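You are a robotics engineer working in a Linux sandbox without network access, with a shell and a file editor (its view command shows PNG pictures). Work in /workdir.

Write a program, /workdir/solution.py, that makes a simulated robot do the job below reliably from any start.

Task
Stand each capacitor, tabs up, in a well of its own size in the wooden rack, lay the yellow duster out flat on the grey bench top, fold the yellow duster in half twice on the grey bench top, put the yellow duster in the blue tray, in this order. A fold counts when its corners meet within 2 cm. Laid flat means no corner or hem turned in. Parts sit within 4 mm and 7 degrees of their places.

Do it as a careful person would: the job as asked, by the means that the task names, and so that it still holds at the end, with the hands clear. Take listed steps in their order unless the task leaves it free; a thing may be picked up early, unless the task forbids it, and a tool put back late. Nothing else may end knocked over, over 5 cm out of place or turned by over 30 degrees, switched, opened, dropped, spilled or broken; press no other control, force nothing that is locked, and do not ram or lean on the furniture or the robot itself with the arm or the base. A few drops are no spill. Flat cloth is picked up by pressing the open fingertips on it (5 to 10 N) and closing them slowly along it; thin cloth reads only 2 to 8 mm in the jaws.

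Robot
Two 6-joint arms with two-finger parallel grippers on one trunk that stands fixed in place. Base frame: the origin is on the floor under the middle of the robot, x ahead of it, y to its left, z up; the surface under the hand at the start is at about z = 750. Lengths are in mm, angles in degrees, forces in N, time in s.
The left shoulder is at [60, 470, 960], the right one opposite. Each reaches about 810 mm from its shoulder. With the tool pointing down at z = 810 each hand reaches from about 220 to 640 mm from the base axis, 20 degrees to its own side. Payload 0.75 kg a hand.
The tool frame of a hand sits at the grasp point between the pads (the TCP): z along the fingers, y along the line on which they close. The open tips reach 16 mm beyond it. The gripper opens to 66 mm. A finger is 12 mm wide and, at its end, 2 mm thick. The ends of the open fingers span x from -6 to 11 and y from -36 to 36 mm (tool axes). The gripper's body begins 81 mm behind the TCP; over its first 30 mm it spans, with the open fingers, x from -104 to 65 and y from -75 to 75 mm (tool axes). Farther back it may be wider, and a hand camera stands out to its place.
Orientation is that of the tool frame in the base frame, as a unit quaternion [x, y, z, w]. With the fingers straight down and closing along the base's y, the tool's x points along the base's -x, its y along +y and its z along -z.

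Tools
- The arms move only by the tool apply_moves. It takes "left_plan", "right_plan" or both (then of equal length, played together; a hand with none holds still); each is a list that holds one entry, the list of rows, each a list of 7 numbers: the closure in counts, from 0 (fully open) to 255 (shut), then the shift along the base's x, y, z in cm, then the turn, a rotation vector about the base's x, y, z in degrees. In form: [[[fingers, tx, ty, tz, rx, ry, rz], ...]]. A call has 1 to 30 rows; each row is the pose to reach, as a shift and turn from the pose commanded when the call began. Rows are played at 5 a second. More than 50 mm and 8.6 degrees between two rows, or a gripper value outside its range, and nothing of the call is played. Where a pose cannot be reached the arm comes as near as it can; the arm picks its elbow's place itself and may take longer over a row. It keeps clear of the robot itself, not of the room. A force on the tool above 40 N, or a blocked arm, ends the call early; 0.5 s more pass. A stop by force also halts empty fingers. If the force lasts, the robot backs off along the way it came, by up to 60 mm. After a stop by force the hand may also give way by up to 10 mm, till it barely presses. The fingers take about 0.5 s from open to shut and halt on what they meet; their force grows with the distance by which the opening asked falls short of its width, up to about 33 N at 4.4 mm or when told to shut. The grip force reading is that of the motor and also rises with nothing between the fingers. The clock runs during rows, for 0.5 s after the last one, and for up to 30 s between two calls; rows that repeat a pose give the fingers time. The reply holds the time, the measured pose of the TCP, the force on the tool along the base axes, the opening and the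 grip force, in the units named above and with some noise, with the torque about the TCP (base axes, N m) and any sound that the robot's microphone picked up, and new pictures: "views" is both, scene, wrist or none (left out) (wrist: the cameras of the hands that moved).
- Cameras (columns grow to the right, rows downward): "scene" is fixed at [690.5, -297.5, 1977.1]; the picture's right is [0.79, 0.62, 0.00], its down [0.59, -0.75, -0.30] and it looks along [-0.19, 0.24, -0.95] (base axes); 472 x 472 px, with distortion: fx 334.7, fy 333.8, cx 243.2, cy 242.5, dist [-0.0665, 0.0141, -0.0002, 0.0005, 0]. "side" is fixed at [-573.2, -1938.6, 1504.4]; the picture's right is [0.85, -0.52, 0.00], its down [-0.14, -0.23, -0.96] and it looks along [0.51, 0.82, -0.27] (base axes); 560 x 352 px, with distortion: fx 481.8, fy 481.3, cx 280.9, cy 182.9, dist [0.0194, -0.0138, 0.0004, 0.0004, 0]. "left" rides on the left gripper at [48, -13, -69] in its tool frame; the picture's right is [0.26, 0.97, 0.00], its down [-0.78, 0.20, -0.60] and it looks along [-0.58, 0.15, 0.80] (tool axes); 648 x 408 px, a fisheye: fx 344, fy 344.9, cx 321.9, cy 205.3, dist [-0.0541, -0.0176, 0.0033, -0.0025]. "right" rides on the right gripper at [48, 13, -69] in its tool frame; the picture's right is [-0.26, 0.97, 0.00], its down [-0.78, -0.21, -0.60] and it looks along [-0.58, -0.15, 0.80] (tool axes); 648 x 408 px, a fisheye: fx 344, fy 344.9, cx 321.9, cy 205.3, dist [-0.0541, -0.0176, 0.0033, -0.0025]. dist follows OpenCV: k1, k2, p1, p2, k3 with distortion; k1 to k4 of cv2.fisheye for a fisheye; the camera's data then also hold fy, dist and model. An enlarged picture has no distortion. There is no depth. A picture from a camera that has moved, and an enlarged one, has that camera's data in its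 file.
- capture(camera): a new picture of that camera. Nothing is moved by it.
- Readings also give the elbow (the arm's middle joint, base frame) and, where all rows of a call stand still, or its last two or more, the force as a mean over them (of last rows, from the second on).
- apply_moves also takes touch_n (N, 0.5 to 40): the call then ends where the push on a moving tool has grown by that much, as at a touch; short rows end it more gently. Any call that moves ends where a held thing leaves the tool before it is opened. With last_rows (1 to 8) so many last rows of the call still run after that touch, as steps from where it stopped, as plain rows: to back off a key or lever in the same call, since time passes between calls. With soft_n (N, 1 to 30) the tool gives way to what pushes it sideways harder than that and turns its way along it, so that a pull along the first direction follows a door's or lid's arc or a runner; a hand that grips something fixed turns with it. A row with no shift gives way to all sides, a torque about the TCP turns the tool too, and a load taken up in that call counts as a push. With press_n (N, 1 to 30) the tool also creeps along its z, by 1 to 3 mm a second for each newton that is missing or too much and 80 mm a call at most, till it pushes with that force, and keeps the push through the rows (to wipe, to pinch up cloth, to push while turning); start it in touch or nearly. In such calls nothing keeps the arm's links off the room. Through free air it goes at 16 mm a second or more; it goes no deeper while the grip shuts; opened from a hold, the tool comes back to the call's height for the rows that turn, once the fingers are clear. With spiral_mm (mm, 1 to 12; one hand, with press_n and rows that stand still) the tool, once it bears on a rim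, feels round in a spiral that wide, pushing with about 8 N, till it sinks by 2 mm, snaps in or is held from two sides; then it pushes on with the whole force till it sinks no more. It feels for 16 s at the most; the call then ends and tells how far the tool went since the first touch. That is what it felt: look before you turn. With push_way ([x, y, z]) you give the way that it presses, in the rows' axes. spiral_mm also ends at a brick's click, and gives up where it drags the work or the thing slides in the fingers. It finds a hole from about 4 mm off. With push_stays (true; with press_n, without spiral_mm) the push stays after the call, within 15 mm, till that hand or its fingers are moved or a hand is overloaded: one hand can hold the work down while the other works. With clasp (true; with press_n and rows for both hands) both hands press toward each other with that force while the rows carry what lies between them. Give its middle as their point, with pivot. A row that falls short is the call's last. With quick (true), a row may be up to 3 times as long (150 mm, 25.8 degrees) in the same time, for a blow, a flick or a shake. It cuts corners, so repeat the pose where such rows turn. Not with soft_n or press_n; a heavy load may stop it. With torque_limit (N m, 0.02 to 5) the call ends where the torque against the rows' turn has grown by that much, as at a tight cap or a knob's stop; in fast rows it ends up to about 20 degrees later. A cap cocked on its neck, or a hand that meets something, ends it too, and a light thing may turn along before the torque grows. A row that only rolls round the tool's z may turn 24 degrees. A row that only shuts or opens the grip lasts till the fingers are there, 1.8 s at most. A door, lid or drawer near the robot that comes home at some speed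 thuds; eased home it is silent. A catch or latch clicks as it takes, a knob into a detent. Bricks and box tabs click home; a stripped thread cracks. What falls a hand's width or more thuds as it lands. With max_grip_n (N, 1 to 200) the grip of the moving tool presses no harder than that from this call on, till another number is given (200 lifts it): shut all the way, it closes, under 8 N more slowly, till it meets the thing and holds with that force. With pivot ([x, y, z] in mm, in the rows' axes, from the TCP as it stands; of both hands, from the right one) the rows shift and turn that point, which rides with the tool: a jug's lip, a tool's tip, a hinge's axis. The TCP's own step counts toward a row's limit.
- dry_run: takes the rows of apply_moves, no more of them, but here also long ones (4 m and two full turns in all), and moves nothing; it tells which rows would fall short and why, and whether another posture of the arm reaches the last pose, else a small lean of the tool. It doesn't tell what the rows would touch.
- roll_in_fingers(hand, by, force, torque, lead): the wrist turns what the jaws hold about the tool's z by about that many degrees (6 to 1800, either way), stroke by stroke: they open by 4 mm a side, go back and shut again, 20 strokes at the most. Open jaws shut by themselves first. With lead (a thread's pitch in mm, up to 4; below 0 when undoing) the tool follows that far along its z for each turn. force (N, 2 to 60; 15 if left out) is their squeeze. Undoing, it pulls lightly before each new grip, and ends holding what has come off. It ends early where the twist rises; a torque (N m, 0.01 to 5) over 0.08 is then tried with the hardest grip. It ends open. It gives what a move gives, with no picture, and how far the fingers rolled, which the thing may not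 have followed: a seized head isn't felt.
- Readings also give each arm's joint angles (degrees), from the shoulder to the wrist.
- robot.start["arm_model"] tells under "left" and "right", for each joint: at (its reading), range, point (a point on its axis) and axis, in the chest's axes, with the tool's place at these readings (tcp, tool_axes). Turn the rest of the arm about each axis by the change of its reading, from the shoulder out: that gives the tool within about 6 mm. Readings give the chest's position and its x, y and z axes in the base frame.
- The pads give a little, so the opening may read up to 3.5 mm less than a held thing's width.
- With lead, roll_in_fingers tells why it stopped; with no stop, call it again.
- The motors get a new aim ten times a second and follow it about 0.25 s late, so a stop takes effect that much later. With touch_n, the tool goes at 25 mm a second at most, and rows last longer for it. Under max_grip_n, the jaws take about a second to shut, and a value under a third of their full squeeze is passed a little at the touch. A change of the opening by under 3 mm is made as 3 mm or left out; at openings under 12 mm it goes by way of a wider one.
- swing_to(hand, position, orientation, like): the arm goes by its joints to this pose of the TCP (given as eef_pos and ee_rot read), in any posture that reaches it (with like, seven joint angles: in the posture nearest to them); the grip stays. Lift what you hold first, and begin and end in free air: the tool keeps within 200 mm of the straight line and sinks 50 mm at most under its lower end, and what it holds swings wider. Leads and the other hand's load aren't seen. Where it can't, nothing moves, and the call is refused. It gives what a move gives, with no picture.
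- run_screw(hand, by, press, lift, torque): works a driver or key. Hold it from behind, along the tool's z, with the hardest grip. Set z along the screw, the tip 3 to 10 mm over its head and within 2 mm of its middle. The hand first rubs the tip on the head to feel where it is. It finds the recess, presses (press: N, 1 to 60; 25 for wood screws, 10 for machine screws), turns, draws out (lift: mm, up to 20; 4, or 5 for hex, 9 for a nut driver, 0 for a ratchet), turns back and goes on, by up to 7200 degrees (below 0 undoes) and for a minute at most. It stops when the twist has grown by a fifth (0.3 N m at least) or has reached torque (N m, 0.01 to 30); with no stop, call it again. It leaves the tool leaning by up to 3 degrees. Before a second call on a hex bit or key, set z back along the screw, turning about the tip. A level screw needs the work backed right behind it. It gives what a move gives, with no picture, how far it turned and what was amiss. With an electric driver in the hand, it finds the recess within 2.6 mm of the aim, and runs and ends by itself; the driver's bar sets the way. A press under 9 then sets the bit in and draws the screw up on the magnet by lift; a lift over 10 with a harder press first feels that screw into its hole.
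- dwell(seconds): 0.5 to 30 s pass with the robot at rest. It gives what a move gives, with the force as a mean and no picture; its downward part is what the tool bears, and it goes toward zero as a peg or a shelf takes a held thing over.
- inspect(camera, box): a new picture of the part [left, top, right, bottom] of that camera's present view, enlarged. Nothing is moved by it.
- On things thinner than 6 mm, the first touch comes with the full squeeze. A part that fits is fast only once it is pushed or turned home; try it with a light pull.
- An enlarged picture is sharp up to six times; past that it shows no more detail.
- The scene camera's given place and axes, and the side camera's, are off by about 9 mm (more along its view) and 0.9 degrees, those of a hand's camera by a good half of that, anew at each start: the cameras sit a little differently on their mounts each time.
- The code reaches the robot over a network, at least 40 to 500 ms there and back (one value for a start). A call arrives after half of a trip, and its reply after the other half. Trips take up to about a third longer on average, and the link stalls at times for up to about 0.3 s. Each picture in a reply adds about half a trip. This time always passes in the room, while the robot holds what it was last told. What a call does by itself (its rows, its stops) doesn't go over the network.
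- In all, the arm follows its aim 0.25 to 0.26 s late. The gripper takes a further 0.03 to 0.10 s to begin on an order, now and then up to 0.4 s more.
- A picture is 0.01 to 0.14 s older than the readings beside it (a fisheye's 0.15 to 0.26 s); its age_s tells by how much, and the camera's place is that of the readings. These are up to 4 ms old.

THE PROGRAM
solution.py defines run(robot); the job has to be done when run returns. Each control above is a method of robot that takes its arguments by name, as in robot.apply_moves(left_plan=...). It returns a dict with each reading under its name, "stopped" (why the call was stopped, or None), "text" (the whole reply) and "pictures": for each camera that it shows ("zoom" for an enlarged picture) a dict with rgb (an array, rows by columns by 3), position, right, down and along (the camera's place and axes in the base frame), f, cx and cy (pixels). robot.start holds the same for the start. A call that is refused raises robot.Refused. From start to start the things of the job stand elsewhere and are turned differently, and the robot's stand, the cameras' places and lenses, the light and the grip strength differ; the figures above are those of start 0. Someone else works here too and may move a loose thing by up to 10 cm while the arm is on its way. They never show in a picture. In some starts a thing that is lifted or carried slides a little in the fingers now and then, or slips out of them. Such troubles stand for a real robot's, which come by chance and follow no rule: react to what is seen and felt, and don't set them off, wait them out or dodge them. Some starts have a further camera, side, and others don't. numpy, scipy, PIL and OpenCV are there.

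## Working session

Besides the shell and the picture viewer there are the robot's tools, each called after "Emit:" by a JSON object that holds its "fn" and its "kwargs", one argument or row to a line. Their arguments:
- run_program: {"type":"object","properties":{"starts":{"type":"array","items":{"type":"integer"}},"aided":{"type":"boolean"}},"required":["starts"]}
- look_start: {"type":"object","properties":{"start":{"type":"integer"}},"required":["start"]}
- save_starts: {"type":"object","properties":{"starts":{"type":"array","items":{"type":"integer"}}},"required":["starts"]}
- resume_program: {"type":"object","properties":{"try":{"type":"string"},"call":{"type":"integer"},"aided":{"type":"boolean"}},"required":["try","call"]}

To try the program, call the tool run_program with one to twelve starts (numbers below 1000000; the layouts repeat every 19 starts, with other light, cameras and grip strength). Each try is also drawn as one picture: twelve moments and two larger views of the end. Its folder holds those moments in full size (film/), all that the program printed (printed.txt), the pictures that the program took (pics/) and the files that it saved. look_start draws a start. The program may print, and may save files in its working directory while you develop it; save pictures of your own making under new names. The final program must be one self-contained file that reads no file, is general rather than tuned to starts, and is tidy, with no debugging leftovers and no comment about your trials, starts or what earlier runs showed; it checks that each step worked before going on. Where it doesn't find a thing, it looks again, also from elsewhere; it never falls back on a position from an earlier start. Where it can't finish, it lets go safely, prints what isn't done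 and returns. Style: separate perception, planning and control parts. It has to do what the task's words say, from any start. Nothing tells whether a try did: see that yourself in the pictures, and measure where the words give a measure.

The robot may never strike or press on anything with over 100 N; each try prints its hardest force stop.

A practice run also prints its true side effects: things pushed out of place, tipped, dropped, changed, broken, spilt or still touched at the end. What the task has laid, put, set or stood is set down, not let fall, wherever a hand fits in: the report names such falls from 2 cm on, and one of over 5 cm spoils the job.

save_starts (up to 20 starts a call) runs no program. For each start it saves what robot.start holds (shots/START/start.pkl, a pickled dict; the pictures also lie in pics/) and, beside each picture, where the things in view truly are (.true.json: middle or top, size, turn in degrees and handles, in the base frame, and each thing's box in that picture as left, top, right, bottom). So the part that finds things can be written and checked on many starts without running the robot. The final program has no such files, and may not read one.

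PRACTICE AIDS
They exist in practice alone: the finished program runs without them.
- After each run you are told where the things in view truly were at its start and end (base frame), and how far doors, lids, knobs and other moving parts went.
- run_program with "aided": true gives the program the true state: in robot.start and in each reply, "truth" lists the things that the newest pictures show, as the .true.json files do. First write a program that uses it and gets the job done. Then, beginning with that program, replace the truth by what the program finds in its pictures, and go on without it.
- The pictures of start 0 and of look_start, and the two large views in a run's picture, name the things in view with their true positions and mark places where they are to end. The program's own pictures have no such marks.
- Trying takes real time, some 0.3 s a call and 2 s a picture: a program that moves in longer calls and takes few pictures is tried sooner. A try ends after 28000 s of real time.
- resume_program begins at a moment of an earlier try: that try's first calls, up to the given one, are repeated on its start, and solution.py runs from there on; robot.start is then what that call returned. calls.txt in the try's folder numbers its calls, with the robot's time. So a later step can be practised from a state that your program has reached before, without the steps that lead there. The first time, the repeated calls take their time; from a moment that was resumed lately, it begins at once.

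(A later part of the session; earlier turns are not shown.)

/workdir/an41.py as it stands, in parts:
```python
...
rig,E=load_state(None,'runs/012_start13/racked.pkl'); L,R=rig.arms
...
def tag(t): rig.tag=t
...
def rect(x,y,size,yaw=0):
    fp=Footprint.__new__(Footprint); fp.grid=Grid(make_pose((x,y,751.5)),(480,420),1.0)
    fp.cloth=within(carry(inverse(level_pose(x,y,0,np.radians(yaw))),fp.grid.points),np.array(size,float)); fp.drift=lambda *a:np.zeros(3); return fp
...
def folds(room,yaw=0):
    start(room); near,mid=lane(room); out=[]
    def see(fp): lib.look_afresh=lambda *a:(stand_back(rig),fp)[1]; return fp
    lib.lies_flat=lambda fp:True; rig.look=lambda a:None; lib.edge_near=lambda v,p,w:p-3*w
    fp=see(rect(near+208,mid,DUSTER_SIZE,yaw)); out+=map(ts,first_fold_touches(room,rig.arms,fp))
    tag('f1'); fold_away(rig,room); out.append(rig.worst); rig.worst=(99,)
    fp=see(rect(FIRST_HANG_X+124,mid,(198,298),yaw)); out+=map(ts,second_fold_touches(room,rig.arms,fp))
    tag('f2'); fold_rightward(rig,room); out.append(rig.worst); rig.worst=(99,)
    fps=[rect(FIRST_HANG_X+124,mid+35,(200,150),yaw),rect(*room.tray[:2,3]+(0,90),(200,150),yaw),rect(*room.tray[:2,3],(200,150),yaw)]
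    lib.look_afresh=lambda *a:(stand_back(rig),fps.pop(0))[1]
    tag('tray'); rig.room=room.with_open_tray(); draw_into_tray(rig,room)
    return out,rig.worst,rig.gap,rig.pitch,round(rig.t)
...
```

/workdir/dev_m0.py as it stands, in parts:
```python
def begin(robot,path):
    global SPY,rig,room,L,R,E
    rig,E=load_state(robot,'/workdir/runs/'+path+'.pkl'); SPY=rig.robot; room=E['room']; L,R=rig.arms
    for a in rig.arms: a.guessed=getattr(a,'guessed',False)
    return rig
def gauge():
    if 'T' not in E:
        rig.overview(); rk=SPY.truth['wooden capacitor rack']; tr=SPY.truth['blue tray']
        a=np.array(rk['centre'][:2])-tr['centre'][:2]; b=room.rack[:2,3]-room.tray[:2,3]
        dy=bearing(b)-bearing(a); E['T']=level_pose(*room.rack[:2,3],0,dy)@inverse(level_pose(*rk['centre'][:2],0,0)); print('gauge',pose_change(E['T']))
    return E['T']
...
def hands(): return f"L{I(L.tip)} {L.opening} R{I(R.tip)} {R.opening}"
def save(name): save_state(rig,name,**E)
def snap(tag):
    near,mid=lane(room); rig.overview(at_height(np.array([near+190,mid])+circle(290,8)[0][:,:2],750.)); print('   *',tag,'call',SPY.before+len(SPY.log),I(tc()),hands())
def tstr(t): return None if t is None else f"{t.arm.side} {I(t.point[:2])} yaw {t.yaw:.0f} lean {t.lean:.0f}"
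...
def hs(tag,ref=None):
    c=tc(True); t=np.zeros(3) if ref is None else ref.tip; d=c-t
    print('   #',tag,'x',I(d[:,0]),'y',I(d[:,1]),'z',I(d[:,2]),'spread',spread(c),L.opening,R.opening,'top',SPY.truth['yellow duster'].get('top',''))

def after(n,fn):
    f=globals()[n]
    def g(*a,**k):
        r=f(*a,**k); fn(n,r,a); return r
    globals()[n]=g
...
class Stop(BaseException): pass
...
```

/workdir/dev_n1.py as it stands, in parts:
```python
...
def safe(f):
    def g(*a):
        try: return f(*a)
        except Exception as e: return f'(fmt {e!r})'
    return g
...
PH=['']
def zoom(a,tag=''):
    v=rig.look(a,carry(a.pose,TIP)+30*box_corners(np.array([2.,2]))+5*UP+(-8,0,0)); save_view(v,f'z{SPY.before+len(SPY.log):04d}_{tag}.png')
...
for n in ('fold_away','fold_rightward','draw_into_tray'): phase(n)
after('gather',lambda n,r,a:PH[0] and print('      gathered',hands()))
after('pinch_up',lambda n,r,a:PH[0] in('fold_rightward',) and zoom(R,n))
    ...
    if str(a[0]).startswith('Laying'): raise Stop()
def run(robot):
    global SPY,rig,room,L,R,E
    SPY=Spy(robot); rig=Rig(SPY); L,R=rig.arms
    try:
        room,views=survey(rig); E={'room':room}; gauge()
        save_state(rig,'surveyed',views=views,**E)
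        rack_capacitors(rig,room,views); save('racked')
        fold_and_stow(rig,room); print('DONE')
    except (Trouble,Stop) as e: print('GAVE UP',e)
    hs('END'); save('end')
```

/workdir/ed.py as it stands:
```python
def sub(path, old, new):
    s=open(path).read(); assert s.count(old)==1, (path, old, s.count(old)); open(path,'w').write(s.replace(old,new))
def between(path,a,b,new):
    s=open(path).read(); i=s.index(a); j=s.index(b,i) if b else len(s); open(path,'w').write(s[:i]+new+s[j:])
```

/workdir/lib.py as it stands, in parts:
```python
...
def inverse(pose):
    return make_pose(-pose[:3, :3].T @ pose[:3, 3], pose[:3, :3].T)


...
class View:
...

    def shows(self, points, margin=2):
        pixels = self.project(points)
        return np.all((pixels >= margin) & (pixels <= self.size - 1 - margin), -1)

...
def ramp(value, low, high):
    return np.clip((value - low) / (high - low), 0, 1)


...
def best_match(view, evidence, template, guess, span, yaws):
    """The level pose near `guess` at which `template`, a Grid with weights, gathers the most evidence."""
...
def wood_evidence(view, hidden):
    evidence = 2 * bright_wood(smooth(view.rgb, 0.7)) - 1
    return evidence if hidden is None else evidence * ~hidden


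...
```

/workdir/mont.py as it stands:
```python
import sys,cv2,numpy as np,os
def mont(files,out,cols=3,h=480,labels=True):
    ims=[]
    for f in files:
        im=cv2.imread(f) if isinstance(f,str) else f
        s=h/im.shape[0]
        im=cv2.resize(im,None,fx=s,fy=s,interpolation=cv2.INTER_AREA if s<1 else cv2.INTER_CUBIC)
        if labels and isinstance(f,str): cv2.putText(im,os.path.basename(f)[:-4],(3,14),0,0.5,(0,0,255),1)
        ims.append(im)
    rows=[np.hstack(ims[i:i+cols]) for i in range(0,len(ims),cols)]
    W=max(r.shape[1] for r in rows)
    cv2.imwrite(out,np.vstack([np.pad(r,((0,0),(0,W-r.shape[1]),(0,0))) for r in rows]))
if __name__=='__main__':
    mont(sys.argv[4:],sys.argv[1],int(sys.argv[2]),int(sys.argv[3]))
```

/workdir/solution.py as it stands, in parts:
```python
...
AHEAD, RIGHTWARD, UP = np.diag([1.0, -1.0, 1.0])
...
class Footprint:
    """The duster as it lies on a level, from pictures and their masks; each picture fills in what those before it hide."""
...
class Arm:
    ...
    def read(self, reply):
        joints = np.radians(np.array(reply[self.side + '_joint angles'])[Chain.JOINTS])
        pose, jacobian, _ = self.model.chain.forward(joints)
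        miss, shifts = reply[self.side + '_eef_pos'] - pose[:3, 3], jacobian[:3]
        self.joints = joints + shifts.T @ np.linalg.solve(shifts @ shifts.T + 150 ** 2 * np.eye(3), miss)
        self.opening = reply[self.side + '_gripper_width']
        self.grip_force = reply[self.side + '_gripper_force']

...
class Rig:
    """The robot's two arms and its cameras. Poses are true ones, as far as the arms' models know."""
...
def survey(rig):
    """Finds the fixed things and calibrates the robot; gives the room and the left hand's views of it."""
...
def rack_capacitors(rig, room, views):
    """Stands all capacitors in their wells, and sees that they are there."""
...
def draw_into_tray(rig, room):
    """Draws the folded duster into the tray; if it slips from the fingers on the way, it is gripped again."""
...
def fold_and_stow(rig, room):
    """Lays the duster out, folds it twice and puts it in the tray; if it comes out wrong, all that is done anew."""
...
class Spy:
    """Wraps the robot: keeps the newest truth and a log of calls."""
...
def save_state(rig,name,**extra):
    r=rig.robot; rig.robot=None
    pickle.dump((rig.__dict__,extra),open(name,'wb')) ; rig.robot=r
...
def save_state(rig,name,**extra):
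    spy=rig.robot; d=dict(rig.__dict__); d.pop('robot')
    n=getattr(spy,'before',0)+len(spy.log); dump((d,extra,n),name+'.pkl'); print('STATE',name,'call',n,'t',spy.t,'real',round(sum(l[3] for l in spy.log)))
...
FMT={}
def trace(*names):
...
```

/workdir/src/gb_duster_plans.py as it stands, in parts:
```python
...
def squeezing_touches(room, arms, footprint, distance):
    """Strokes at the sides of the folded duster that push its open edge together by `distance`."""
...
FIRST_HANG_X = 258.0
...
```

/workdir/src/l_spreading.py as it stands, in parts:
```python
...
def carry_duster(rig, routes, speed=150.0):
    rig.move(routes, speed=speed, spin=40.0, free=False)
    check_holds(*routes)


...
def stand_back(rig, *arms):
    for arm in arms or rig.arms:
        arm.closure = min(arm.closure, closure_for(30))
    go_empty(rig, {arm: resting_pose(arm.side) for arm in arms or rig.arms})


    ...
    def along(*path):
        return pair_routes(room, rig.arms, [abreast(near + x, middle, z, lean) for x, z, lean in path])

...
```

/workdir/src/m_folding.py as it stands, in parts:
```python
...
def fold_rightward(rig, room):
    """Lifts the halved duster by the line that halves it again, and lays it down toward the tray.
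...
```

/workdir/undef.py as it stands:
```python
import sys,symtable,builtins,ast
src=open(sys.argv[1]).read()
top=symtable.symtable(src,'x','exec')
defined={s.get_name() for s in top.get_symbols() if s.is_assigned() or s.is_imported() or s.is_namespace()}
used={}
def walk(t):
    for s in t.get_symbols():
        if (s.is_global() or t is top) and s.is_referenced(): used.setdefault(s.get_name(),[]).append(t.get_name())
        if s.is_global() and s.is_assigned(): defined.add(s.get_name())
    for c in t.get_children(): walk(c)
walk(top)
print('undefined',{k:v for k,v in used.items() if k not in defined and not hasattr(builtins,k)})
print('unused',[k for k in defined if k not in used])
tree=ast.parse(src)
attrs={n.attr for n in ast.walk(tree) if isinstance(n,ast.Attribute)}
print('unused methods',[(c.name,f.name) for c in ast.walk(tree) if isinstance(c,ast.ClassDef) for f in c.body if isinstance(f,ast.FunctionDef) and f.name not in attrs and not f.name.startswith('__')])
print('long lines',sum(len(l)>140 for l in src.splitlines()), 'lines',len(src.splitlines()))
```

```bash
cd /workdir && grep -n "on_level" src/*.py; awk 'length>140{print FILENAME":"FNR": "$0}' src/*.py; cat ed.py; cat build.py
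```

```text
src/b_geometry.py:170:    def on_level(self, pixels, z):
src/c_perception.py:176:     _, found = best_match(view, wood_evidence(view, hidden), (grid, template), screen, 0.14 * distance + 15, np.radians(np.arange(-8, 9, 2)))
src/d_capacitors.py:63:         weights = (ramp(offsets - inner, -grid.step / 2, grid.step / 2) if inner else 1.0) * ramp(outer - offsets, -grid.step / 2, grid.step / 2)
src/g_planning.py:292:         then, release = replace(room, capacitors=[each for each in room.capacitors if each is not capacitor]), laid.pose @ inverse(capacitor.pose) @ grip
src/l_spreading.py:245:     carry_duster(rig, along((12, 1150, 70), (30, 1110, 70), (110, 1050, 70), (330, 1030, 70), (300, 1100, 72), (240, 1150, 72), (12, 1150, 70)), 200)
src/l_spreading.py:248:     carry_duster(rig, along((12, 1150, 70), (22, 1118, 70), (52, 1080, 70), (end - 170, 945, 60), (end - 45, 810, 42), (end - 10, 775, 38)), 130)
def sub(path, old, new):
    s=open(path).read(); assert s.count(old)==1, (path, old, s.count(old)); open(path,'w').write(s.replace(old,new))
def between(path,a,b,new):
    s=open(path).read(); i=s.index(a); j=s.index(b,i) if b else len(s); open(path,'w').write(s[:i]+new+s[j:])
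import glob,sys
s=''.join(open(f).read() for f in sorted(glob.glob('/workdir/src/*.py')))
open('/workdir/lib.py','w').write(s)
if len(sys.argv)>1:
    if sys.argv[1]=='lib': sys.exit()
    s+='\n'+open('/workdir/dev_common.py').read()+''.join('\n'+open(f).read() for f in sys.argv[1:])
open('/workdir/solution.py','w').write(s.rstrip()+'\n')
```

```bash
cd /workdir && python3 - <<'E'
from ed import *
between('src/b_geometry.py','    def on_level','    def shows','')
sub('src/c_perception.py',"    _, found = best_match(view, wood_evidence(view, hidden), (grid, template), screen, 0.14 * distance + 15, np.radians(np.arange(-8, 9, 2)))",
"    yaws = np.radians(np.arange(-8, 9, 2))\n    _, found = best_match(view, wood_evidence(view, hidden), (grid, template), screen, 0.14 * distance + 15, yaws)")
sub('src/d_capacitors.py',"        weights = (ramp(offsets - inner, -grid.step / 2, grid.step / 2) if inner else 1.0) * ramp(outer - offsets, -grid.step / 2, grid.step / 2)",
"        blur = -grid.step / 2, grid.step / 2\n        weights = (ramp(offsets - inner, *blur) if inner else 1.0) * ramp(outer - offsets, *blur)")
sub('src/g_planning.py',"        then, release = replace(room, capacitors=[each for each in room.capacitors if each is not capacitor]), laid.pose @ inverse(capacitor.pose) @ grip",
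"        then = replace(room, capacitors=[each for each in room.capacitors if each is not capacitor])\n        release = laid.pose @ inverse(capacitor.pose) @ grip")
sub('src/l_spreading.py',"""    carry_duster(rig, along((12, 1150, 70), (30, 1110, 70), (110, 1050, 70), (330, 1030, 70), (300, 1100, 72), (240, 1150, 72), (12, 1150, 70)), 200)
""","""    hang = 12, 1150, 70
    carry_duster(rig, along(hang, (30, 1110, 70), (110, 1050, 70), (330, 1030, 70), (300, 1100, 72), (240, 1150, 72), hang), 200)
""")
sub('src/l_spreading.py',"along((12, 1150, 70), (22, 1118, 70), (52","along(hang, (22, 1118, 70), (52")
E
sed -n 170,180p src/c_perception.py; sed -n 58,68p src/d_capacitors.py; sed -n 286,300p src/g_planning.py; python3 build.py lib; python3 undef.py lib.py; awk 'length>140{print FILENAME":"FNR": "$0}' src/*.py
```

```text
    screen = make_pose(rack[:3, 3], np.array([across, np.cross(unit(sight), across), unit(sight)]).T)
    grid, (plan, weights) = Grid(np.eye(4), (270, 270), 1.5), rack_template(1)
    rays = carry(screen, grid.local) - view.position
    top = view.position + rays * ((rack[2, 3] - view.position[2]) / np.minimum(rays[..., 2:], -1))
    cells = plan.cell(carry(inverse(rack), top)).astype(np.float32)
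    template = cv2.remap(weights.astype(np.float32), cells[..., 0], cells[..., 1], cv2.INTER_LINEAR)
    yaws = np.radians(np.arange(-8, 9, 2))
    _, found = best_match(view, wood_evidence(view, hidden), (grid, template), screen, 0.14 * distance + 15, yaws)
    swing = turn(np.cross(unit(sight), unit(found[:3, 3] - view.position))) @ found[:3, :3] @ screen[:3, :3].T
    return make_pose(view.position + swing @ sight, swing @ rack[:3, :3])


def standing_scores(view, colours, kind, grid, hidden):
    """How well a capacitor with its foot at each point of the grid fits the picture, and where that can be told."""
    def mean_over(image, height, inner, outer):
        offsets = np.linalg.norm(Grid(np.eye(4), (2 * outer, 2 * outer), grid.step).local, axis=-1)
        blur = -grid.step / 2, grid.step / 2
        weights = (ramp(offsets - inner, *blur) if inner else 1.0) * ramp(outer - offsets, *blur)
        return cv2.filter2D(view.sample(grid.points + height * UP, image), -1, weights / weights.sum())

    lid, sleeve, radius = colours['lid'], colours[kind.name], kind.radius
    score = mean_over(lid, kind.height, 0, kind.lid - 0.5) - mean_over(lid, kind.height, kind.lid + 1, radius + 3)
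            _, yaw = best_yaw(room, model, capacitor, held, foot, RELEASE_ROOM)
            if yaw is not None:
                yield grip, hand_for(held, foot - 3 * UP, yaw)
    grips = () if capacitor.upright else lying_grips(room, model, capacitor, (90, -90, 72, -72, 108, -108, 56, -50, 128, -126), 0.5)
    for (_, grip), spot, tabs in itertools.product(grips, spots, np.radians([180, -135, 135, -90, 90, 0])):
        laid = Capacitor(kind, lying_pose(spot + kind.radius * UP, tabs, kind))
        then = replace(room, capacitors=[each for each in room.capacitors if each is not capacitor])
        release = laid.pose @ inverse(capacitor.pose) @ grip
        if (then.thing_gaps(laid.hull()).min() > 15 and can_come_down(then, model, laid, release)
                and any(lying_grips(then, model, laid, RIGHTING_LEANS, 0.35))):
            yield grip, release


def next_shift(room, model):
    """A capacitor that cannot go to its well as it is, the hand's pose at the grip, and its route from there; or None."""
undefined {}
unused ['run']
unused methods []
long lines 0 lines 3052
```

```bash
cd /workdir && python3 - <<'E'
from ed import *
sub('an41.py',"""    tag('f2'); fold_rightward(rig,room); out.append(rig.worst); rig.worst=(99,)""",
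"""    fps=[fp,rect(FIRST_HANG_X+124,mid,(198,295),yaw),rect(FIRST_HANG_X+124,mid,(198,282),yaw)]
    out+=map(ts,squeezing_touches(room,rig.arms,fps[1],29))
    lib.look_afresh=lambda *a:(stand_back(rig),fps.pop(0))[1]
    tag('f2'); fold_rightward(rig,room); out.append(rig.worst); rig.worst=(99,)""")
E
time python3 an41.py f
```

```text
0 [('l', array([ 468.,  163.]), -90, 6), ('r', array([ 468., -103.]), 90, 12), (5, 'f1', 'left', array([ 464.,  159.,  802.])), ('l', array([ 463.,   30.]), 0, 9), ('r', array([ 296.,   30.]), 0, 22), ('l', array([ 332.,  152.]), -90, 15), ('r', array([332., -92.]), 90, 15), (7, 'f2', 'right', array([302.,  -0., 768.]))] (30, 'tray', 'right', array([ 450., -310.,  772.])) (16, 'f2') (25, 'f2', 'right') 143
1 [('l', array([ 468.,  163.]), -90, -21), ('r', array([ 468., -103.]), 90, 12), (5, 'f1', 'left', array([ 468.,  168.,  756.])), ('l', array([ 463.,   30.]), 0, 9), ('r', array([ 296.,   30.]), 0, 22), ('l', array([ 332.,  152.]), -90, 15), ('r', array([332., -92.]), 90, 15), (7, 'f2', 'right', array([302.,  -0., 768.]))] (30, 'tray', 'right', array([ 450., -310.,  772.])) (13, 'f1') (25, 'f2', 'right') 143
2 [('l', array([ 444.,  163.]), -90, 12), ('r', array([ 444., -103.]), 90, 12), (15, 'f1', 'right', array([444., -98., 756.])), ('l', array([ 463.,   30.]), 0, 9), ('r', array([ 296.,   30.]), 0, 22), ('l', array([ 332.,  152.]), -90, 15), ('r', array([332., -92.]), 90, 15), (4, 'f2', 'right', array([302.,  -0., 768.]))] (30, 'tray', 'right', array([ 400., -310.,  772.])) (16, 'f2') (25, 'f2', 'right') 143
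3 [('l', array([ 468.,  163.]), -90, 12), ('r', array([ 468., -103.]), 90, 12), (15, 'f1', 'right', array([468., -98., 756.])), ('l', array([ 463.,   30.]), 0, 9), ('r', array([ 296.,   30.]), 0, 22), ('l', array([ 332.,  152.]), -90, 15), ('r', array([332., -92.]), 90, 15), (7, 'f2', 'right', array([302.,  -0., 768.]))] (30, 'tray', 'right', array([ 450., -310.,  772.])) (16, 'f2') (25, 'f2', 'right') 143
4 [('l', array([ 468.,  163.]), -90, 12), ('r', array([ 468., -103.]), 90, 12), (15, 'f1', 'right', array([468., -98., 756.])), ('l', array([ 463.,   30.]), 0, 9), ('r', array([ 296.,   30.]), 0, 22), ('l', array([ 332.,  152.]), -90, 15), ('r', array([332., -92.]), 90, 15), (7, 'f2', 'right', array([302.,  -0., 768.]))] (30, 'tray', 'right', array([ 450., -310.,  772.])) (16, 'f2') (25, 'f2', 'right') 143
5 [('l', array([ 468.,  158.]), -90, 12), ('r', array([ 468., -108.]), 90, 12), (10, 'f1', 'left', array([ 473.,  153.,  765.])), ('l', array([ 463.,   25.]), 0, 12), ('r', array([ 296.,   25.]), 0, 22), ('l', array([ 332.,  147.]), -90, 15), ('r', array([332., -97.]), 90, 15), (6, 'f2', 'right', array([301.,  -8., 774.]))] (30, 'tray', 'right', array([ 450., -310.,  772.])) (16, 'f2') (25, 'f2', 'right') 143
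6 [('l', array([ 468.,  163.]), -90, 12), ('r', array([ 468., -103.]), 90, 12), (15, 'f1', 'right', array([468., -98., 756.])), ('l', array([ 463.,   30.]), 0, 9), ('r', array([ 296.,   30.]), 0, 22), ('l', array([ 332.,  152.]), -90, 15), ('r', array([332., -92.]), 90, 15), (7, 'f2', 'right', array([302.,  -0., 768.]))] (30, 'tray', 'right', array([ 450., -310.,  772.])) (16, 'f2') (25, 'f2', 'right') 143
7 [('l', array([ 468.,  163.]), -90, 12), ('r', array([ 468., -103.]), 90, 12), (15, 'f1', 'right', array([468., -98., 756.])), ('l', array([ 463.,   30.]), 0, 9), ('r', array([ 296.,   30.]), 0, 22), ('l', array([ 332.,  152.]), -90, 15), ('r', array([332., -92.]), 90, 15), (7, 'f2', 'right', array([302.,  -0., 768.]))] (30, 'tray', 'right', array([ 450., -310.,  772.])) (16, 'f2') (25, 'f2', 'right') 143
8 [('l', array([ 444.,  163.]), -90, 12), ('r', array([ 444., -103.]), 90, 12), (5, 'f1', 'left', array([ 473.,  158.,  805.])), ('l', array([ 463.,   30.]), 0, 9), ('r', array([ 296.,   30.]), 0, 22), ('l', array([ 332.,  152.]), -90, 15), ('r', array([332., -92.]), 90, 15), (4, 'f2', 'right', array([302.,  -0., 768.]))] (30, 'tray', 'right', array([ 400., -310.,  772.])) (16, 'f2') (25, 'f2', 'right') 143
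9 [('l', array([ 468.,  163.]), -90, 12), ('r', array([ 468., -103.]), 90, 12), (15, 'f1', 'right', array([468., -98., 756.])), ('l', array([ 463.,   30.]), 0, 9), ('r', array([ 296.,   30.]), 0, 22), ('l', array([ 332.,  152.]), -90, 15), ('r', array([332., -92.]), 90, 15), (7, 'f2', 'right', array([302.,  -0., 768.]))] (30, 'tray', 'right', array([ 450., -310.,  772.])) (16, 'f2') (25, 'f2', 'right') 143
10 [('l', array([ 444.,  163.]), -90, 12), ('r', array([ 444., -103.]), 90, 12), (15, 'f1', 'right', array([444., -98., 756.])), ('l', array([ 463.,   30.]), 0, 9), ('r', array([ 296.,   30.]), 0, 22), ('l', array([ 332.,  152.]), -90, 15), ('r', array([332., -92.]), 90, 15), (4, 'f2', 'right', array([302.,  -0., 768.]))] (30, 'tray', 'right', array([ 400., -310.,  772.])) (16, 'f2') (25, 'f2', 'right') 143
11 [('l', array([ 444.,  163.]), -90, 12), ('r', array([ 444., -103.]), 90, 12), (15, 'f1', 'right', array([444., -98., 756.])), ('l', array([ 463.,   30.]), 0, 9), ('r', array([ 296.,   30.]), 0, 22), ('l', array([ 332.,  152.]), -90, 15), ('r', array([332., -92.]), 90, 15), (4, 'f2', 'right', array([302.,  -0., 768.]))] (30, 'tray', 'right', array([ 400., -310.,  772.])) (16, 'f2') (25, 'f2', 'right') 143
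12 [('l', array([ 468.,  163.]), -90, 12), ('r', array([ 468., -103.]), 90, 12), (5, 'f1', 'left', array([ 447.,  158.,  789.])), ('l', array([ 463.,   30.]), 0, 9), ('r', array([ 296.,   30.]), 0, 22), ('l', array([ 332.,  152.]), -90, 15), ('r', array([332., -92.]), 90, 15), (7, 'f2', 'right', array([302.,  -0., 768.]))] (30, 'tray', 'right', array([ 450., -310.,  772.])) (16, 'f2') (25, 'f2', 'right') 143
13 [('l', array([ 468.,  163.]), -90, 12), ('r', array([ 468., -103.]), 90, 12), (15, 'f1', 'right', array([468., -98., 756.])), ('l', array([ 463.,   30.]), 0, 9), ('r', array([ 296.,   30.]), 0, 22), ('l', array([ 332.,  152.]), -90, 15), ('r', array([332., -92.]), 90, 15), (7, 'f2', 'right', array([302.,  -0., 768.]))] (30, 'tray', 'right', array([ 450., -310.,  772.])) (16, 'f2') (25, 'f2', 'right') 143
14 [('l', array([ 468.,  158.]), -90, 12), ('r', array([ 468., -108.]), 90, 12), (11, 'f1', 'right', array([ 468., -103.,  756.])), ('l', array([ 463.,   25.]), 0, 12), ('r', array([ 296.,   25.]), 0, 22), ('l', array([ 332.,  147.]), -90, 15), ('r', array([332., -97.]), 90, 15), (6, 'f2', 'right', array([301.,  -5., 768.]))] (30, 'tray', 'right', array([ 450., -310.,  772.])) (16, 'f2') (25, 'f2', 'right') 143
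15 [('l', array([ 468.,  163.]), -90, 12), ('r', array([ 468., -103.]), 90, 12), (15, 'f1', 'right', array([468., -98., 756.])), ('l', array([ 463.,   30.]), 0, 9), ('r', array([ 296.,   30.]), 0, 22), ('l', array([ 332.,  152.]), -90, 15), ('r', array([332., -92.]), 90, 15), (7, 'f2', 'right', array([302.,  -0., 768.]))] (30, 'tray', 'right', array([ 450., -310.,  772.])) (16, 'f2') (25, 'f2', 'right') 143
16 [('l', array([ 444.,  163.]), -90, 12), ('r', array([ 444., -103.]), 90, 12), (11, 'f1', 'left', array([ 473.,  158.,  765.])), ('l', array([ 463.,   30.]), 0, 9), ('r', array([ 296.,   30.]), 0, 22), ('l', array([ 332.,  152.]), -90, 15), ('r', array([332., -92.]), 90, 15), (4, 'f2', 'right', array([302.,  -0., 768.]))] (30, 'tray', 'right', array([ 400., -310.,  772.])) (16, 'f2') (25, 'f2', 'right') 143
17 [('l', array([ 444.,  163.]), -90, 12), ('r', array([ 444., -103.]), 90, 12), (7, 'f1', 'left', array([ 473.,  158.,  765.])), ('l', array([ 463.,   30.]), 0, 9), ('r', array([ 296.,   30.]), 0, 22), ('l', array([ 332.,  152.]), -90, 15), ('r', array([332., -92.]), 90, 15), (4, 'f2', 'right', array([302.,  -0., 768.]))] (30, 'tray', 'right', array([ 400., -310.,  772.])) (16, 'f2') (25, 'f2', 'right') 143
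18 [('l', array([ 444.,  163.]), -90, 12), ('r', array([ 444., -103.]), 90, 12), (15, 'f1', 'right', array([444., -98., 756.])), ('l', array([ 463.,   30.]), 0, 9), ('r', array([ 296.,   30.]), 0, 22), ('l', array([ 332.,  152.]), -90, 15), ('r', array([332., -92.]), 90, 15), (4, 'f2', 'right', array([302.,  -0., 768.]))] (30, 'tray', 'right', array([ 400., -310.,  772.])) (16, 'f2') (25, 'f2', 'right') 143
real	1m18.204s
user	1m26.523s
sys	0m0.539s
```

```bash
cd /workdir && python3 - <<'E'
s=open('dev_n1.py').read()
i=s.index("after('gather'"); j=s.index("def run(robot)")
s=s[:i]+'''F3={'raise_ridge':lambda r,a:f'width {r:.1f} {hands()}','grip_ridge':lambda r,a:hands(),'squeezing_touches':lambda r,a:(round(a[3]),[tstr(t) for t in r]),'release':lambda r,a:'','draw_into_tray':lambda r,a:''}
for n in F3: FMT[n]=safe(F3[n])
trace(*F3)
_nw=Footprint.near_width
def near_width(s):
    r=_nw(s); print('    near_width %.1f'%r); return r
Footprint.near_width=near_width
_hc=holds_cloth
after('gather',lambda n,r,a:PH[0] and print('      gathered',hands()))
after('grip_ridge',lambda n,r,a:zoom(R,n))
after('aim_inside_edge',lambda n,r,a:None)
after('carry_duster',lambda n,r,a:PH[0] and (a[2] if len(a)>2 else 0)>50 and hs(PH[0]))
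_rel=release
def release(rig,*arms):
    if PH[0]: print('      releasing',hands())
    _rel(rig,*arms)
for n in ('raise_edge',): after(n,lambda n,r,a:snap(n))
NT[:]=0,5
NL=[0]
_print2=print
def print(*a,**k):
    _print2(*a,**k)
    if str(a[0]).startswith('Laying'):
        NL[0]+=1
        if NL[0]>=1: raise Stop()
def run(robot):
    global SPY,rig,room,L,R,E
    SPY=Spy(robot); rig=Rig(SPY); L,R=rig.arms
    try:
        room,views=survey(rig); E={'room':room}; gauge()
        save_state(rig,'surveyed',views=views,**E)
        rack_capacitors(rig,room,views); save('racked')
        fold_and_stow(rig,room); print('DONE')
    except (Trouble,Stop) as e: print('GAVE UP',e)
    hs('END'); save('end')
'''
open('dev_n1.py','w').write(s)
open('dev_r1.py','w').write('''
def run(robot):
    begin(robot,'103_start10/03_fold_away')
    try:
        fold_rightward(rig,room); draw_into_tray(rig,room); print('DONE')
    except (Trouble,Stop) as e: print('GAVE UP',e)
    hs('END'); save('end')
''')
E
python3 build.py dev_m0.py dev_n1.py dev_r1.py; python3 undef.py solution.py; cat lg.sh
```

```text
undefined {}
unused ['run', 'P', '_hc', '_U']
unused methods [('_P', 'reducer_override')]
long lines 11 lines 3237
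#!/bin/bash
# lg.sh run : compact log
date; cut -c1-${2:-210} runs/$1/log.txt | sed 's/ gf [0-9.]* F \[[^]]*\]//g; s/ stopped None//; s/  */ /g'
```

Emit:
{"fn": "resume_program", "kwargs": {
  "try": "103_start10",
  "call": 360,
  "aided": true
}}

```text
start 10: the program ran to its end; ended at 741 s after 58 calls; force stops 0; side effects: none; picture: runs/112_start10/film.png
truly, at the start (base frame, mm): wooden capacitor rack middle [543.0, 396.0, 764.0], turned -104.0 degrees; blue capacitor middle [366.0, 269.0, 782.0], turned -74.0 degrees; blue capacitor middle [428.0, 604.0, 782.0], turned -96.0 degrees; white capacitor middle [337.0, 369.0, 785.0], turned -73.0 degrees; white capacitor middle [274.0, 465.0, 785.0], turned -102.0 degrees; silver capacitor middle [297.0, 543.0, 789.0], turned -63.0 degrees; silver capacitor middle [408.0, 390.0, 789.0], turned -90.0 degrees; black capacitor middle [343.0, 469.0, 793.0], turned -111.0 degrees; black capacitor middle [289.0, 273.0, 793.0], turned -110.0 degrees; yellow duster middle [381.0, 66.0, 768.0], its own corners [[467.0, 90.0, 751.0], [519.0, 37.0, 763.0], [248.0, 75.0, 752.0], [349.0, 164.0, 751.0]], 26% lying open; grey bench top top [550.0, 115.0, 750.0], turned 90.0 degrees; duster tray top [400.0, -250.0, 754.0], turned -90.0 degrees; blue tray middle [400.0, -250.0, 765.0], turned -90.0 degrees
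truly, at the end (base frame, mm): wooden capacitor rack middle [544.0, 397.0, 764.0], turned -104.0 degrees; blue capacitor middle [600.0, 474.0, 790.0], turned -54.0 degrees; blue capacitor middle [544.0, 488.0, 790.0], turned 35.0 degrees; white capacitor middle [588.0, 421.0, 793.0], turned -73.0 degrees; white capacitor middle [531.0, 435.0, 793.0], turned -103.0 degrees; silver capacitor middle [516.0, 379.0, 797.0], turned -84.0 degrees; silver capacitor middle [573.0, 365.0, 797.0], turned -90.0 degrees; black capacitor middle [557.0, 305.0, 801.0], turned -121.0 degrees; black capacitor middle [501.0, 319.0, 801.0], turned -100.0 degrees; yellow duster middle [410.0, 53.0, 760.0], its own corners [[417.0, 134.0, 757.0], [352.0, 79.0, 751.0], [313.0, 104.0, 751.0], [312.0, 131.0, 751.0]], 28% lying open; grey bench top top [550.0, 115.0, 750.0], turned 90.0 degrees; duster tray top [400.0, -250.0, 754.0], turned -90.0 degrees; blue tray middle [400.0, -250.0, 765.0], turned -90.0 degrees; wire brush middle [330.0, -750.0, 770.0], turned 160.0 degrees
```

```bash
cd /workdir && ./lg.sh 112_start10 260; ls runs/112_start10 runs/112_start10/pics
```

```text
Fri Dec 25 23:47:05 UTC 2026
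 follow_furniture call 362 t 634.5 ([400, -248], [541, 400])
 look_at_duster call 363 t 634.5 area 60.1 frame [202, 303] [291, -117]/0.95/3 [489, -114]/0.85/1 [493, 180]/0.84/1 [295, 183]/0.73/2 truth [[300, 185, 751], [294, -108, 751], [291, -112, 759], [296, 182, 752]] spread 297
 lies_halved call 363 t 634.5 True
 second_fold_touches call 363 t 634.5 ['left [474, 32] yaw -0 lean 12', 'right [303, 34] yaw -0 lean 22']
 drift [ 3. 1. 0.] cost 0.008
 drift [ 1. 0. 0.] cost 0.005
 aim call 366 t 639.9 (True, ['left [477, 33] yaw -0 lean 12', 'right [304, 34] yaw -0 lean 22'])
 near_width 301.0
 raise_ridge call 372 t 650.0 width 301.0 L[473, 32, 798] 36.3 R[298, 32, 801] 30.3
 follow_furniture call 374 t 654.5 ([400, -248], [541, 400])
 look_at_duster call 375 t 654.5 area 57.0 frame [202, 288] [292, -110]/0.91/2 [489, -107]/0.89/1 [490, 176]/0.84/1 [291, 174]/0.72/2 truth [[295, 176, 751], [294, -103, 751], [292, -106, 759], [292, 173, 752]] spread 282
 near_width 286.0
 second_fold_touches call 375 t 654.5 ['left [473, 34] yaw 1 lean 9', 'right [304, 32] yaw 1 lean 22']
 aim_inside_edge call 377 t 659.8 ('right [304, 32] yaw 1 lean 22', 'right [298, 32] yaw 1 lean 22')
 releasing L[477, 34, 756] 3.3 R[301, 32, 758] 0.0
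 release call 381 t 669.0 
 follow_furniture call 383 t 673.5 ([400, -248], [541, 400])
 look_at_duster call 384 t 673.5 area 51.9 frame [220, 292] [521, 137]/0.89/1 [319, -113]/0.89/3 [512, -74]/0.86/1 [328, 181]/0.72/2 truth [[330, 183, 751], [320, -109, 751], [318, -108, 758], [328, 181, 752]] spread 292
 near_width 269.0
 second_fold_touches call 384 t 673.5 ['left [475, 31] yaw -2 lean 12', 'right [307, 38] yaw -2 lean 22']
 aim_inside_edge call 386 t 678.9 ('right [307, 38] yaw -2 lean 22', 'right [303, 38] yaw -2 lean 22')
 releasing L[480, 31, 758] 3.3 R[308, 38, 758] 0.0
 release call 390 t 687.8 
 follow_furniture call 392 t 692.3 ([400, -248], [541, 400])
 look_at_duster call 393 t 692.3 area 51.2 frame [221, 290] [521, 134]/0.91/1 [510, -73]/0.86/1 [330, 183]/0.77/3 [316, -109]/0.71/5 truth [[333, 184, 751], [321, -107, 751], [315, -102, 758], [331, 182, 752]] spread 291
 near_width 255.0
 second_fold_touches call 393 t 692.3 ['left [477, 31] yaw -3 lean 12', 'right [306, 39] yaw -3 lean 22']
 aim_inside_edge call 395 t 697.8 ('right [306, 39] yaw -3 lean 22', 'right [304, 39] yaw -3 lean 22')
 releasing L[483, 30, 760] 3.3 R[309, 41, 762] 0.0
 release call 399 t 705.3 
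 follow_furniture call 401 t 709.8 ([400, -248], [541, 400])
 look_at_duster call 402 t 709.8 area 51.3 frame [220, 291] [521, 134]/0.90/1 [510, -74]/0.86/1 [330, 183]/0.77/2 [317, -109]/0.70/4 truth [[333, 184, 751], [321, -107, 751], [315, -102, 758], [331, 182, 752]] spread 291
 near_width 260.0
 second_fold_touches call 402 t 709.8 ['left [477, 31] yaw -3 lean 12', 'right [307, 39] yaw -3 lean 22']
 aim_inside_edge call 404 t 715.2 ('right [307, 39] yaw -3 lean 22', 'right [304, 39] yaw -3 lean 22')
 grip_ridge call 406 t 720.9 L[481, 28, 758] 3.7 R[311, 39, 757] 2.6
 # fold_rightward x [400, 360, 309, 303] y [152, 107, 129, 170] z [751, 751, 780, 788] spread 105 3.7 2.6 top 
 # fold_rightward x [415, 350, 311, 310] y [136, 81, 106, 132] z [756, 751, 751, 751] spread 108 3.7 2.6 top 
 releasing L[475, 2, 769] 3.7 R[308, 5, 769] 2.6
 release call 414 t 735.0 
STATE 01_fold_rightward call 414 t 735.0 real 161
 follow_furniture call 416 t 739.8 ([400, -248], [541, 400])
 look_at_duster call 417 t 739.8 area 31.4 frame [208, 173] [307, 132]/0.92/1 [484, -28]/0.65/1 [289, -20]/0.48/1 truth [[415, 136, 757], [350, 81, 751], [311, 106, 751], [310, 133, 751]] spread 108
 lies_quartered call 417 t 739.8 False
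 draw_into_tray TROUBLE its outline is not as it should be call 417 t 739.8
GAVE UP its outline is not as it should be
 # END x [415, 350, 311, 310] y [136, 81, 106, 133] z [757, 751, 751, 751] spread 108 30.0 30.3 top 
STATE end call 418 t 739.8 real 167
runs/112_start10:
01_fold_rightward.pkl
calls.txt
end.pkl
film
film.png
log.txt
pics
printed.txt
solution.py
z0407_grip_ridge.png

runs/112_start10/pics:
411_scene.json
411_scene.png
412_zoom.json
412_zoom.png
414_left.json
414_left.png
415_right.json
415_right.png
423_scene.json
423_scene.png
424_zoom.json
424_zoom.png
426_right.json
426_right.png
432_scene.json
432_scene.png
433_zoom.json
433_zoom.png
435_right.json
435_right.png
441_scene.json
441_scene.png
442_zoom.json
442_zoom.png
444_right.json
444_right.png
450_scene.json
450_scene.png
451_zoom.json
451_zoom.png
453_right.json
453_right.png
456_zoom.json
456_zoom.png
459_scene.json
459_scene.png
461_scene.json
461_scene.png
465_scene.json
465_scene.png
466_zoom.json
466_zoom.png
467_scene.json
467_scene.png
```

```bash
cd /workdir && P=runs/112_start10/pics; python3 mont.py v/a.png 3 480 $P/412_zoom.png $P/424_zoom.png $P/426_right.png $P/433_zoom.png $P/435_right.png $P/442_zoom.png; cat dev_q5.py; sed -n 1,200p runs/111_start10/log.txt | cut -c1-220; sed -n 410,440p runs/112_start10/calls.txt
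```

```text
def squeeze(fp,by,ahead,F=3,**k):
    ts=squeeze_touches(fp,by,ahead,**k); print([tstr(t) for t in ts])
    hover(rig,ts); press_on(rig,ts,F); print(hands())
    slide_along(rig,ts,np.r_[np.linspace(0,1,7)[1:],1,1],F); print(hands())
    lift_off(rig,L,R); hs('off'); stand_back(rig); over('arch'); save('arch')
def clamp_touches(fp,lean,op,depth,opl=60.):
    far,near=fp.halving_points(fp.frame()[0][:3,1],(17,depth)); yaw=degrees_of(far-near)
    return pair_fitted(room,([Touch(L,far,yaw,3.,opl),Touch(R,near,yaw,lean,op)] for lean in (lean,)),0)
LAY2=((120,902,0,30,1),(120,899,5,42,.45),(120,897,10,55,0),(105,867,10,58,0),(65,833,10,58,0),(15,797,15,55,0),(-15,774,25,50,0),(-23,768,30,48,0))
def routes2(ts,lay):
    x,y,_=(ts[0].point+ts[1].point)/2
    lay=[(x,lane(room)[1]+aside,*rest) for aside,*rest in lay]
    rise=[(x,y,790,0,0,1),(x,y+5,830,0,5,1),(x,y+30,915,0,15,1),*lay[:3]]
    return [crease_routes(room,ts,RIGHTWARD,path,slack=3.) for path in (rise,lay[2:])]

def hem_ahead(view,t):
    strip=Grid(level_pose(*t.point,bearing(t.way)),(90,t.opening+10),0.5)
    cloth=ndimage.binary_opening(cloth_colour(view.sample(strip.points,smooth(view.rgb,0.7)))>0.4,np.ones((1,6)))
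    ahead=strip.local[0,cloth.argmax(1),0]; r=[np.median(ahead[:16]),np.median(ahead[-16:])]; print('hem',r,np.round(ahead[::6])); return max(r)
def seed(fp,ops=(56.,50.),to=(43.,37.),F=(8,6)):
    ts=clamp_touches(fp,22.,ops[1],12,ops[0]); print([tstr(t) for t in ts])
    aim(rig,ts,fp); press_on(rig,ts,F)
    slide_along(rig,ts,[1]*6,F,np.r_[np.linspace(ops,to,5)[1:],[to,to]]); print(hands()); zoom(R,'seed',40)
    lift_off(rig,L,R); stand_back(rig); over('seed'); hs('seeded'); save('seeded')
def clamp(lean=28.,op=48.,depth=9.,h=6.,lay=SECOND_LAY):
    fp=look_at_duster(rig,room); ts=clamp_touches(fp,lean,op,depth,50.); print([tstr(t) for t in ts])
    hover(rig,ts); v=rig.look(R); save_view(v,f'z{N():04d}_front.png')
    ts[1]=moved_ahead(room,ts[1],hem_ahead(v,ts[1])+depth); print(tstr(ts[1]))
    rise,down=routes2(ts,lay)
    rig.move({t.arm:[t.pose(20),t.pose(h)] for t in ts},speed=60); print(hands()); zoom(R,'low',40)
    rig.grip({L:0.,R:0.},6); print(hands()); zoom(R,'shut',40)
    carry_duster(rig,{t.arm:[t.pose(18)] for t in ts},30)
    carry_duster(rig,rise,110); over('hang'); carry_duster(rig,down,100); release(rig,*rig.arms)
    stand_back(rig); over('end'); hs('END'); save('folded2')
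def run(robot):
    begin(robot,'103_start10/03_fold_away'); stand_back(rig)
    try:
        fp=look_at_duster(rig,room); hs('START')
        seed(fp); fp=look_at_duster(rig,room)
        squeeze(fp,24,30,at=-25.); clamp()
    except Trouble as t: print('TROUBLE',t)
  look_at_duster call 363 t 634.5 area 60.1 frame [202, 303] [291, -117]/0.95/3 [489, -114]/0.85/1 [493, 180]/0.84/1 [295, 183]/0.73/2 truth [[300, 185, 751], [294, -108, 751], [291, -112, 759], [296, 182, 752]] spread 2
   # START x [300, 294, 291, 296] y [185, -108, -112, 182] z [751, 751, 759, 752] spread 297 30.3 30.3 top 
['left [474, 32] yaw -0 lean 12', 'right [303, 34] yaw -0 lean 22']
    drift [ 3.  1.  0.] cost 0.007
    drift [ 1.  0.  0.] cost 0.005
  aim call 367 t 640.0 (True, ['left [477, 33] yaw -0 lean 12', 'right [304, 34] yaw -0 lean 22'])
L[477, 33, 754] 41.1 R[305, 31, 755] 35.5
   # seeded x [295, 292, 289, 292] y [176, -104, -107, 173] z [751, 751, 758, 752] spread 283 44.0 38.1 top 
STATE seeded call 377 t 656.4 real 39
  look_at_duster call 379 t 656.4 area 57.6 frame [204, 289] [289, -111]/0.93/2 [486, -110]/0.87/1 [489, 176]/0.81/1 [290, 174]/0.74/3 truth [[295, 176, 751], [292, -104, 751], [289, -107, 758], [292, 173, 752]] spread 2
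['left [364, 162] yaw -90 lean 24', 'right [364, -98] yaw 90 lean 24']
L[363, 160, 755] 55.9 R[363, -93, 755] 56.2
L[389, 147, 755] 55.5 R[387, -83, 755] 55.9
   # off x [323, 316, 314, 319] y [171, -107, -110, 169] z [751, 751, 758, 752] spread 281 55.9 56.2 top 
STATE arch call 387 t 675.3 real 58
  look_at_duster call 389 t 675.3 area 54.9 frame [206, 284] [314, -114]/0.92/3 [510, -105]/0.88/2 [516, 160]/0.88/2 [318, 170]/0.77/2 truth [[323, 171, 751], [316, -107, 751], [314, -110, 758], [319, 169, 752]] spread 2
['left [492, 27] yaw -0 lean 18', 'right [318, 28] yaw -0 lean 28']
hem [np.float64(-10.5), np.float64(-8.5)] [-10. -10. -10. -10. -10.  -8.  -6.  -4.  -1.   0.  -0.  -2.  -4.  -6.  -8.  -8.  -8.  -8.  -8.  -8.]
right [319, 28] yaw -0 lean 28
L[497, 25, 761] 50.0 R[325, 30, 759] 48.1
L[498, 24, 762] 3.7 R[324, 30, 760] 7.0
   # carry_duster x [302, 309, 305, 301] y [144, -94, -94, 141] z [751, 751, 759, 752] spread 238 3.7 4.1 top 
   # carry_duster x [305, 305, 300, 296] y [165, 151, 141, 164] z [775, 773, 778, 790] spread 26 3.7 4.1 top 
   # carry_duster x [303, 303, 298, 298] y [134, 132, 122, 127] z [752, 751, 751, 754] spread 13 3.7 4.1 top 
   # END x [303, 303, 298, 299] y [135, 132, 122, 128] z [752, 751, 751, 754] spread 14 29.6 30.0 top 
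STATE folded2 call 407 t 714.4 real 121
410 727.7 s capture
411 731.5 s apply_moves
412 731.6 s capture
413 733.0 s apply_moves
414 735.0 s apply_moves
415 739.8 s apply_moves
416 739.9 s capture
417 740.3 s inspect
418 740.5 s capture
```

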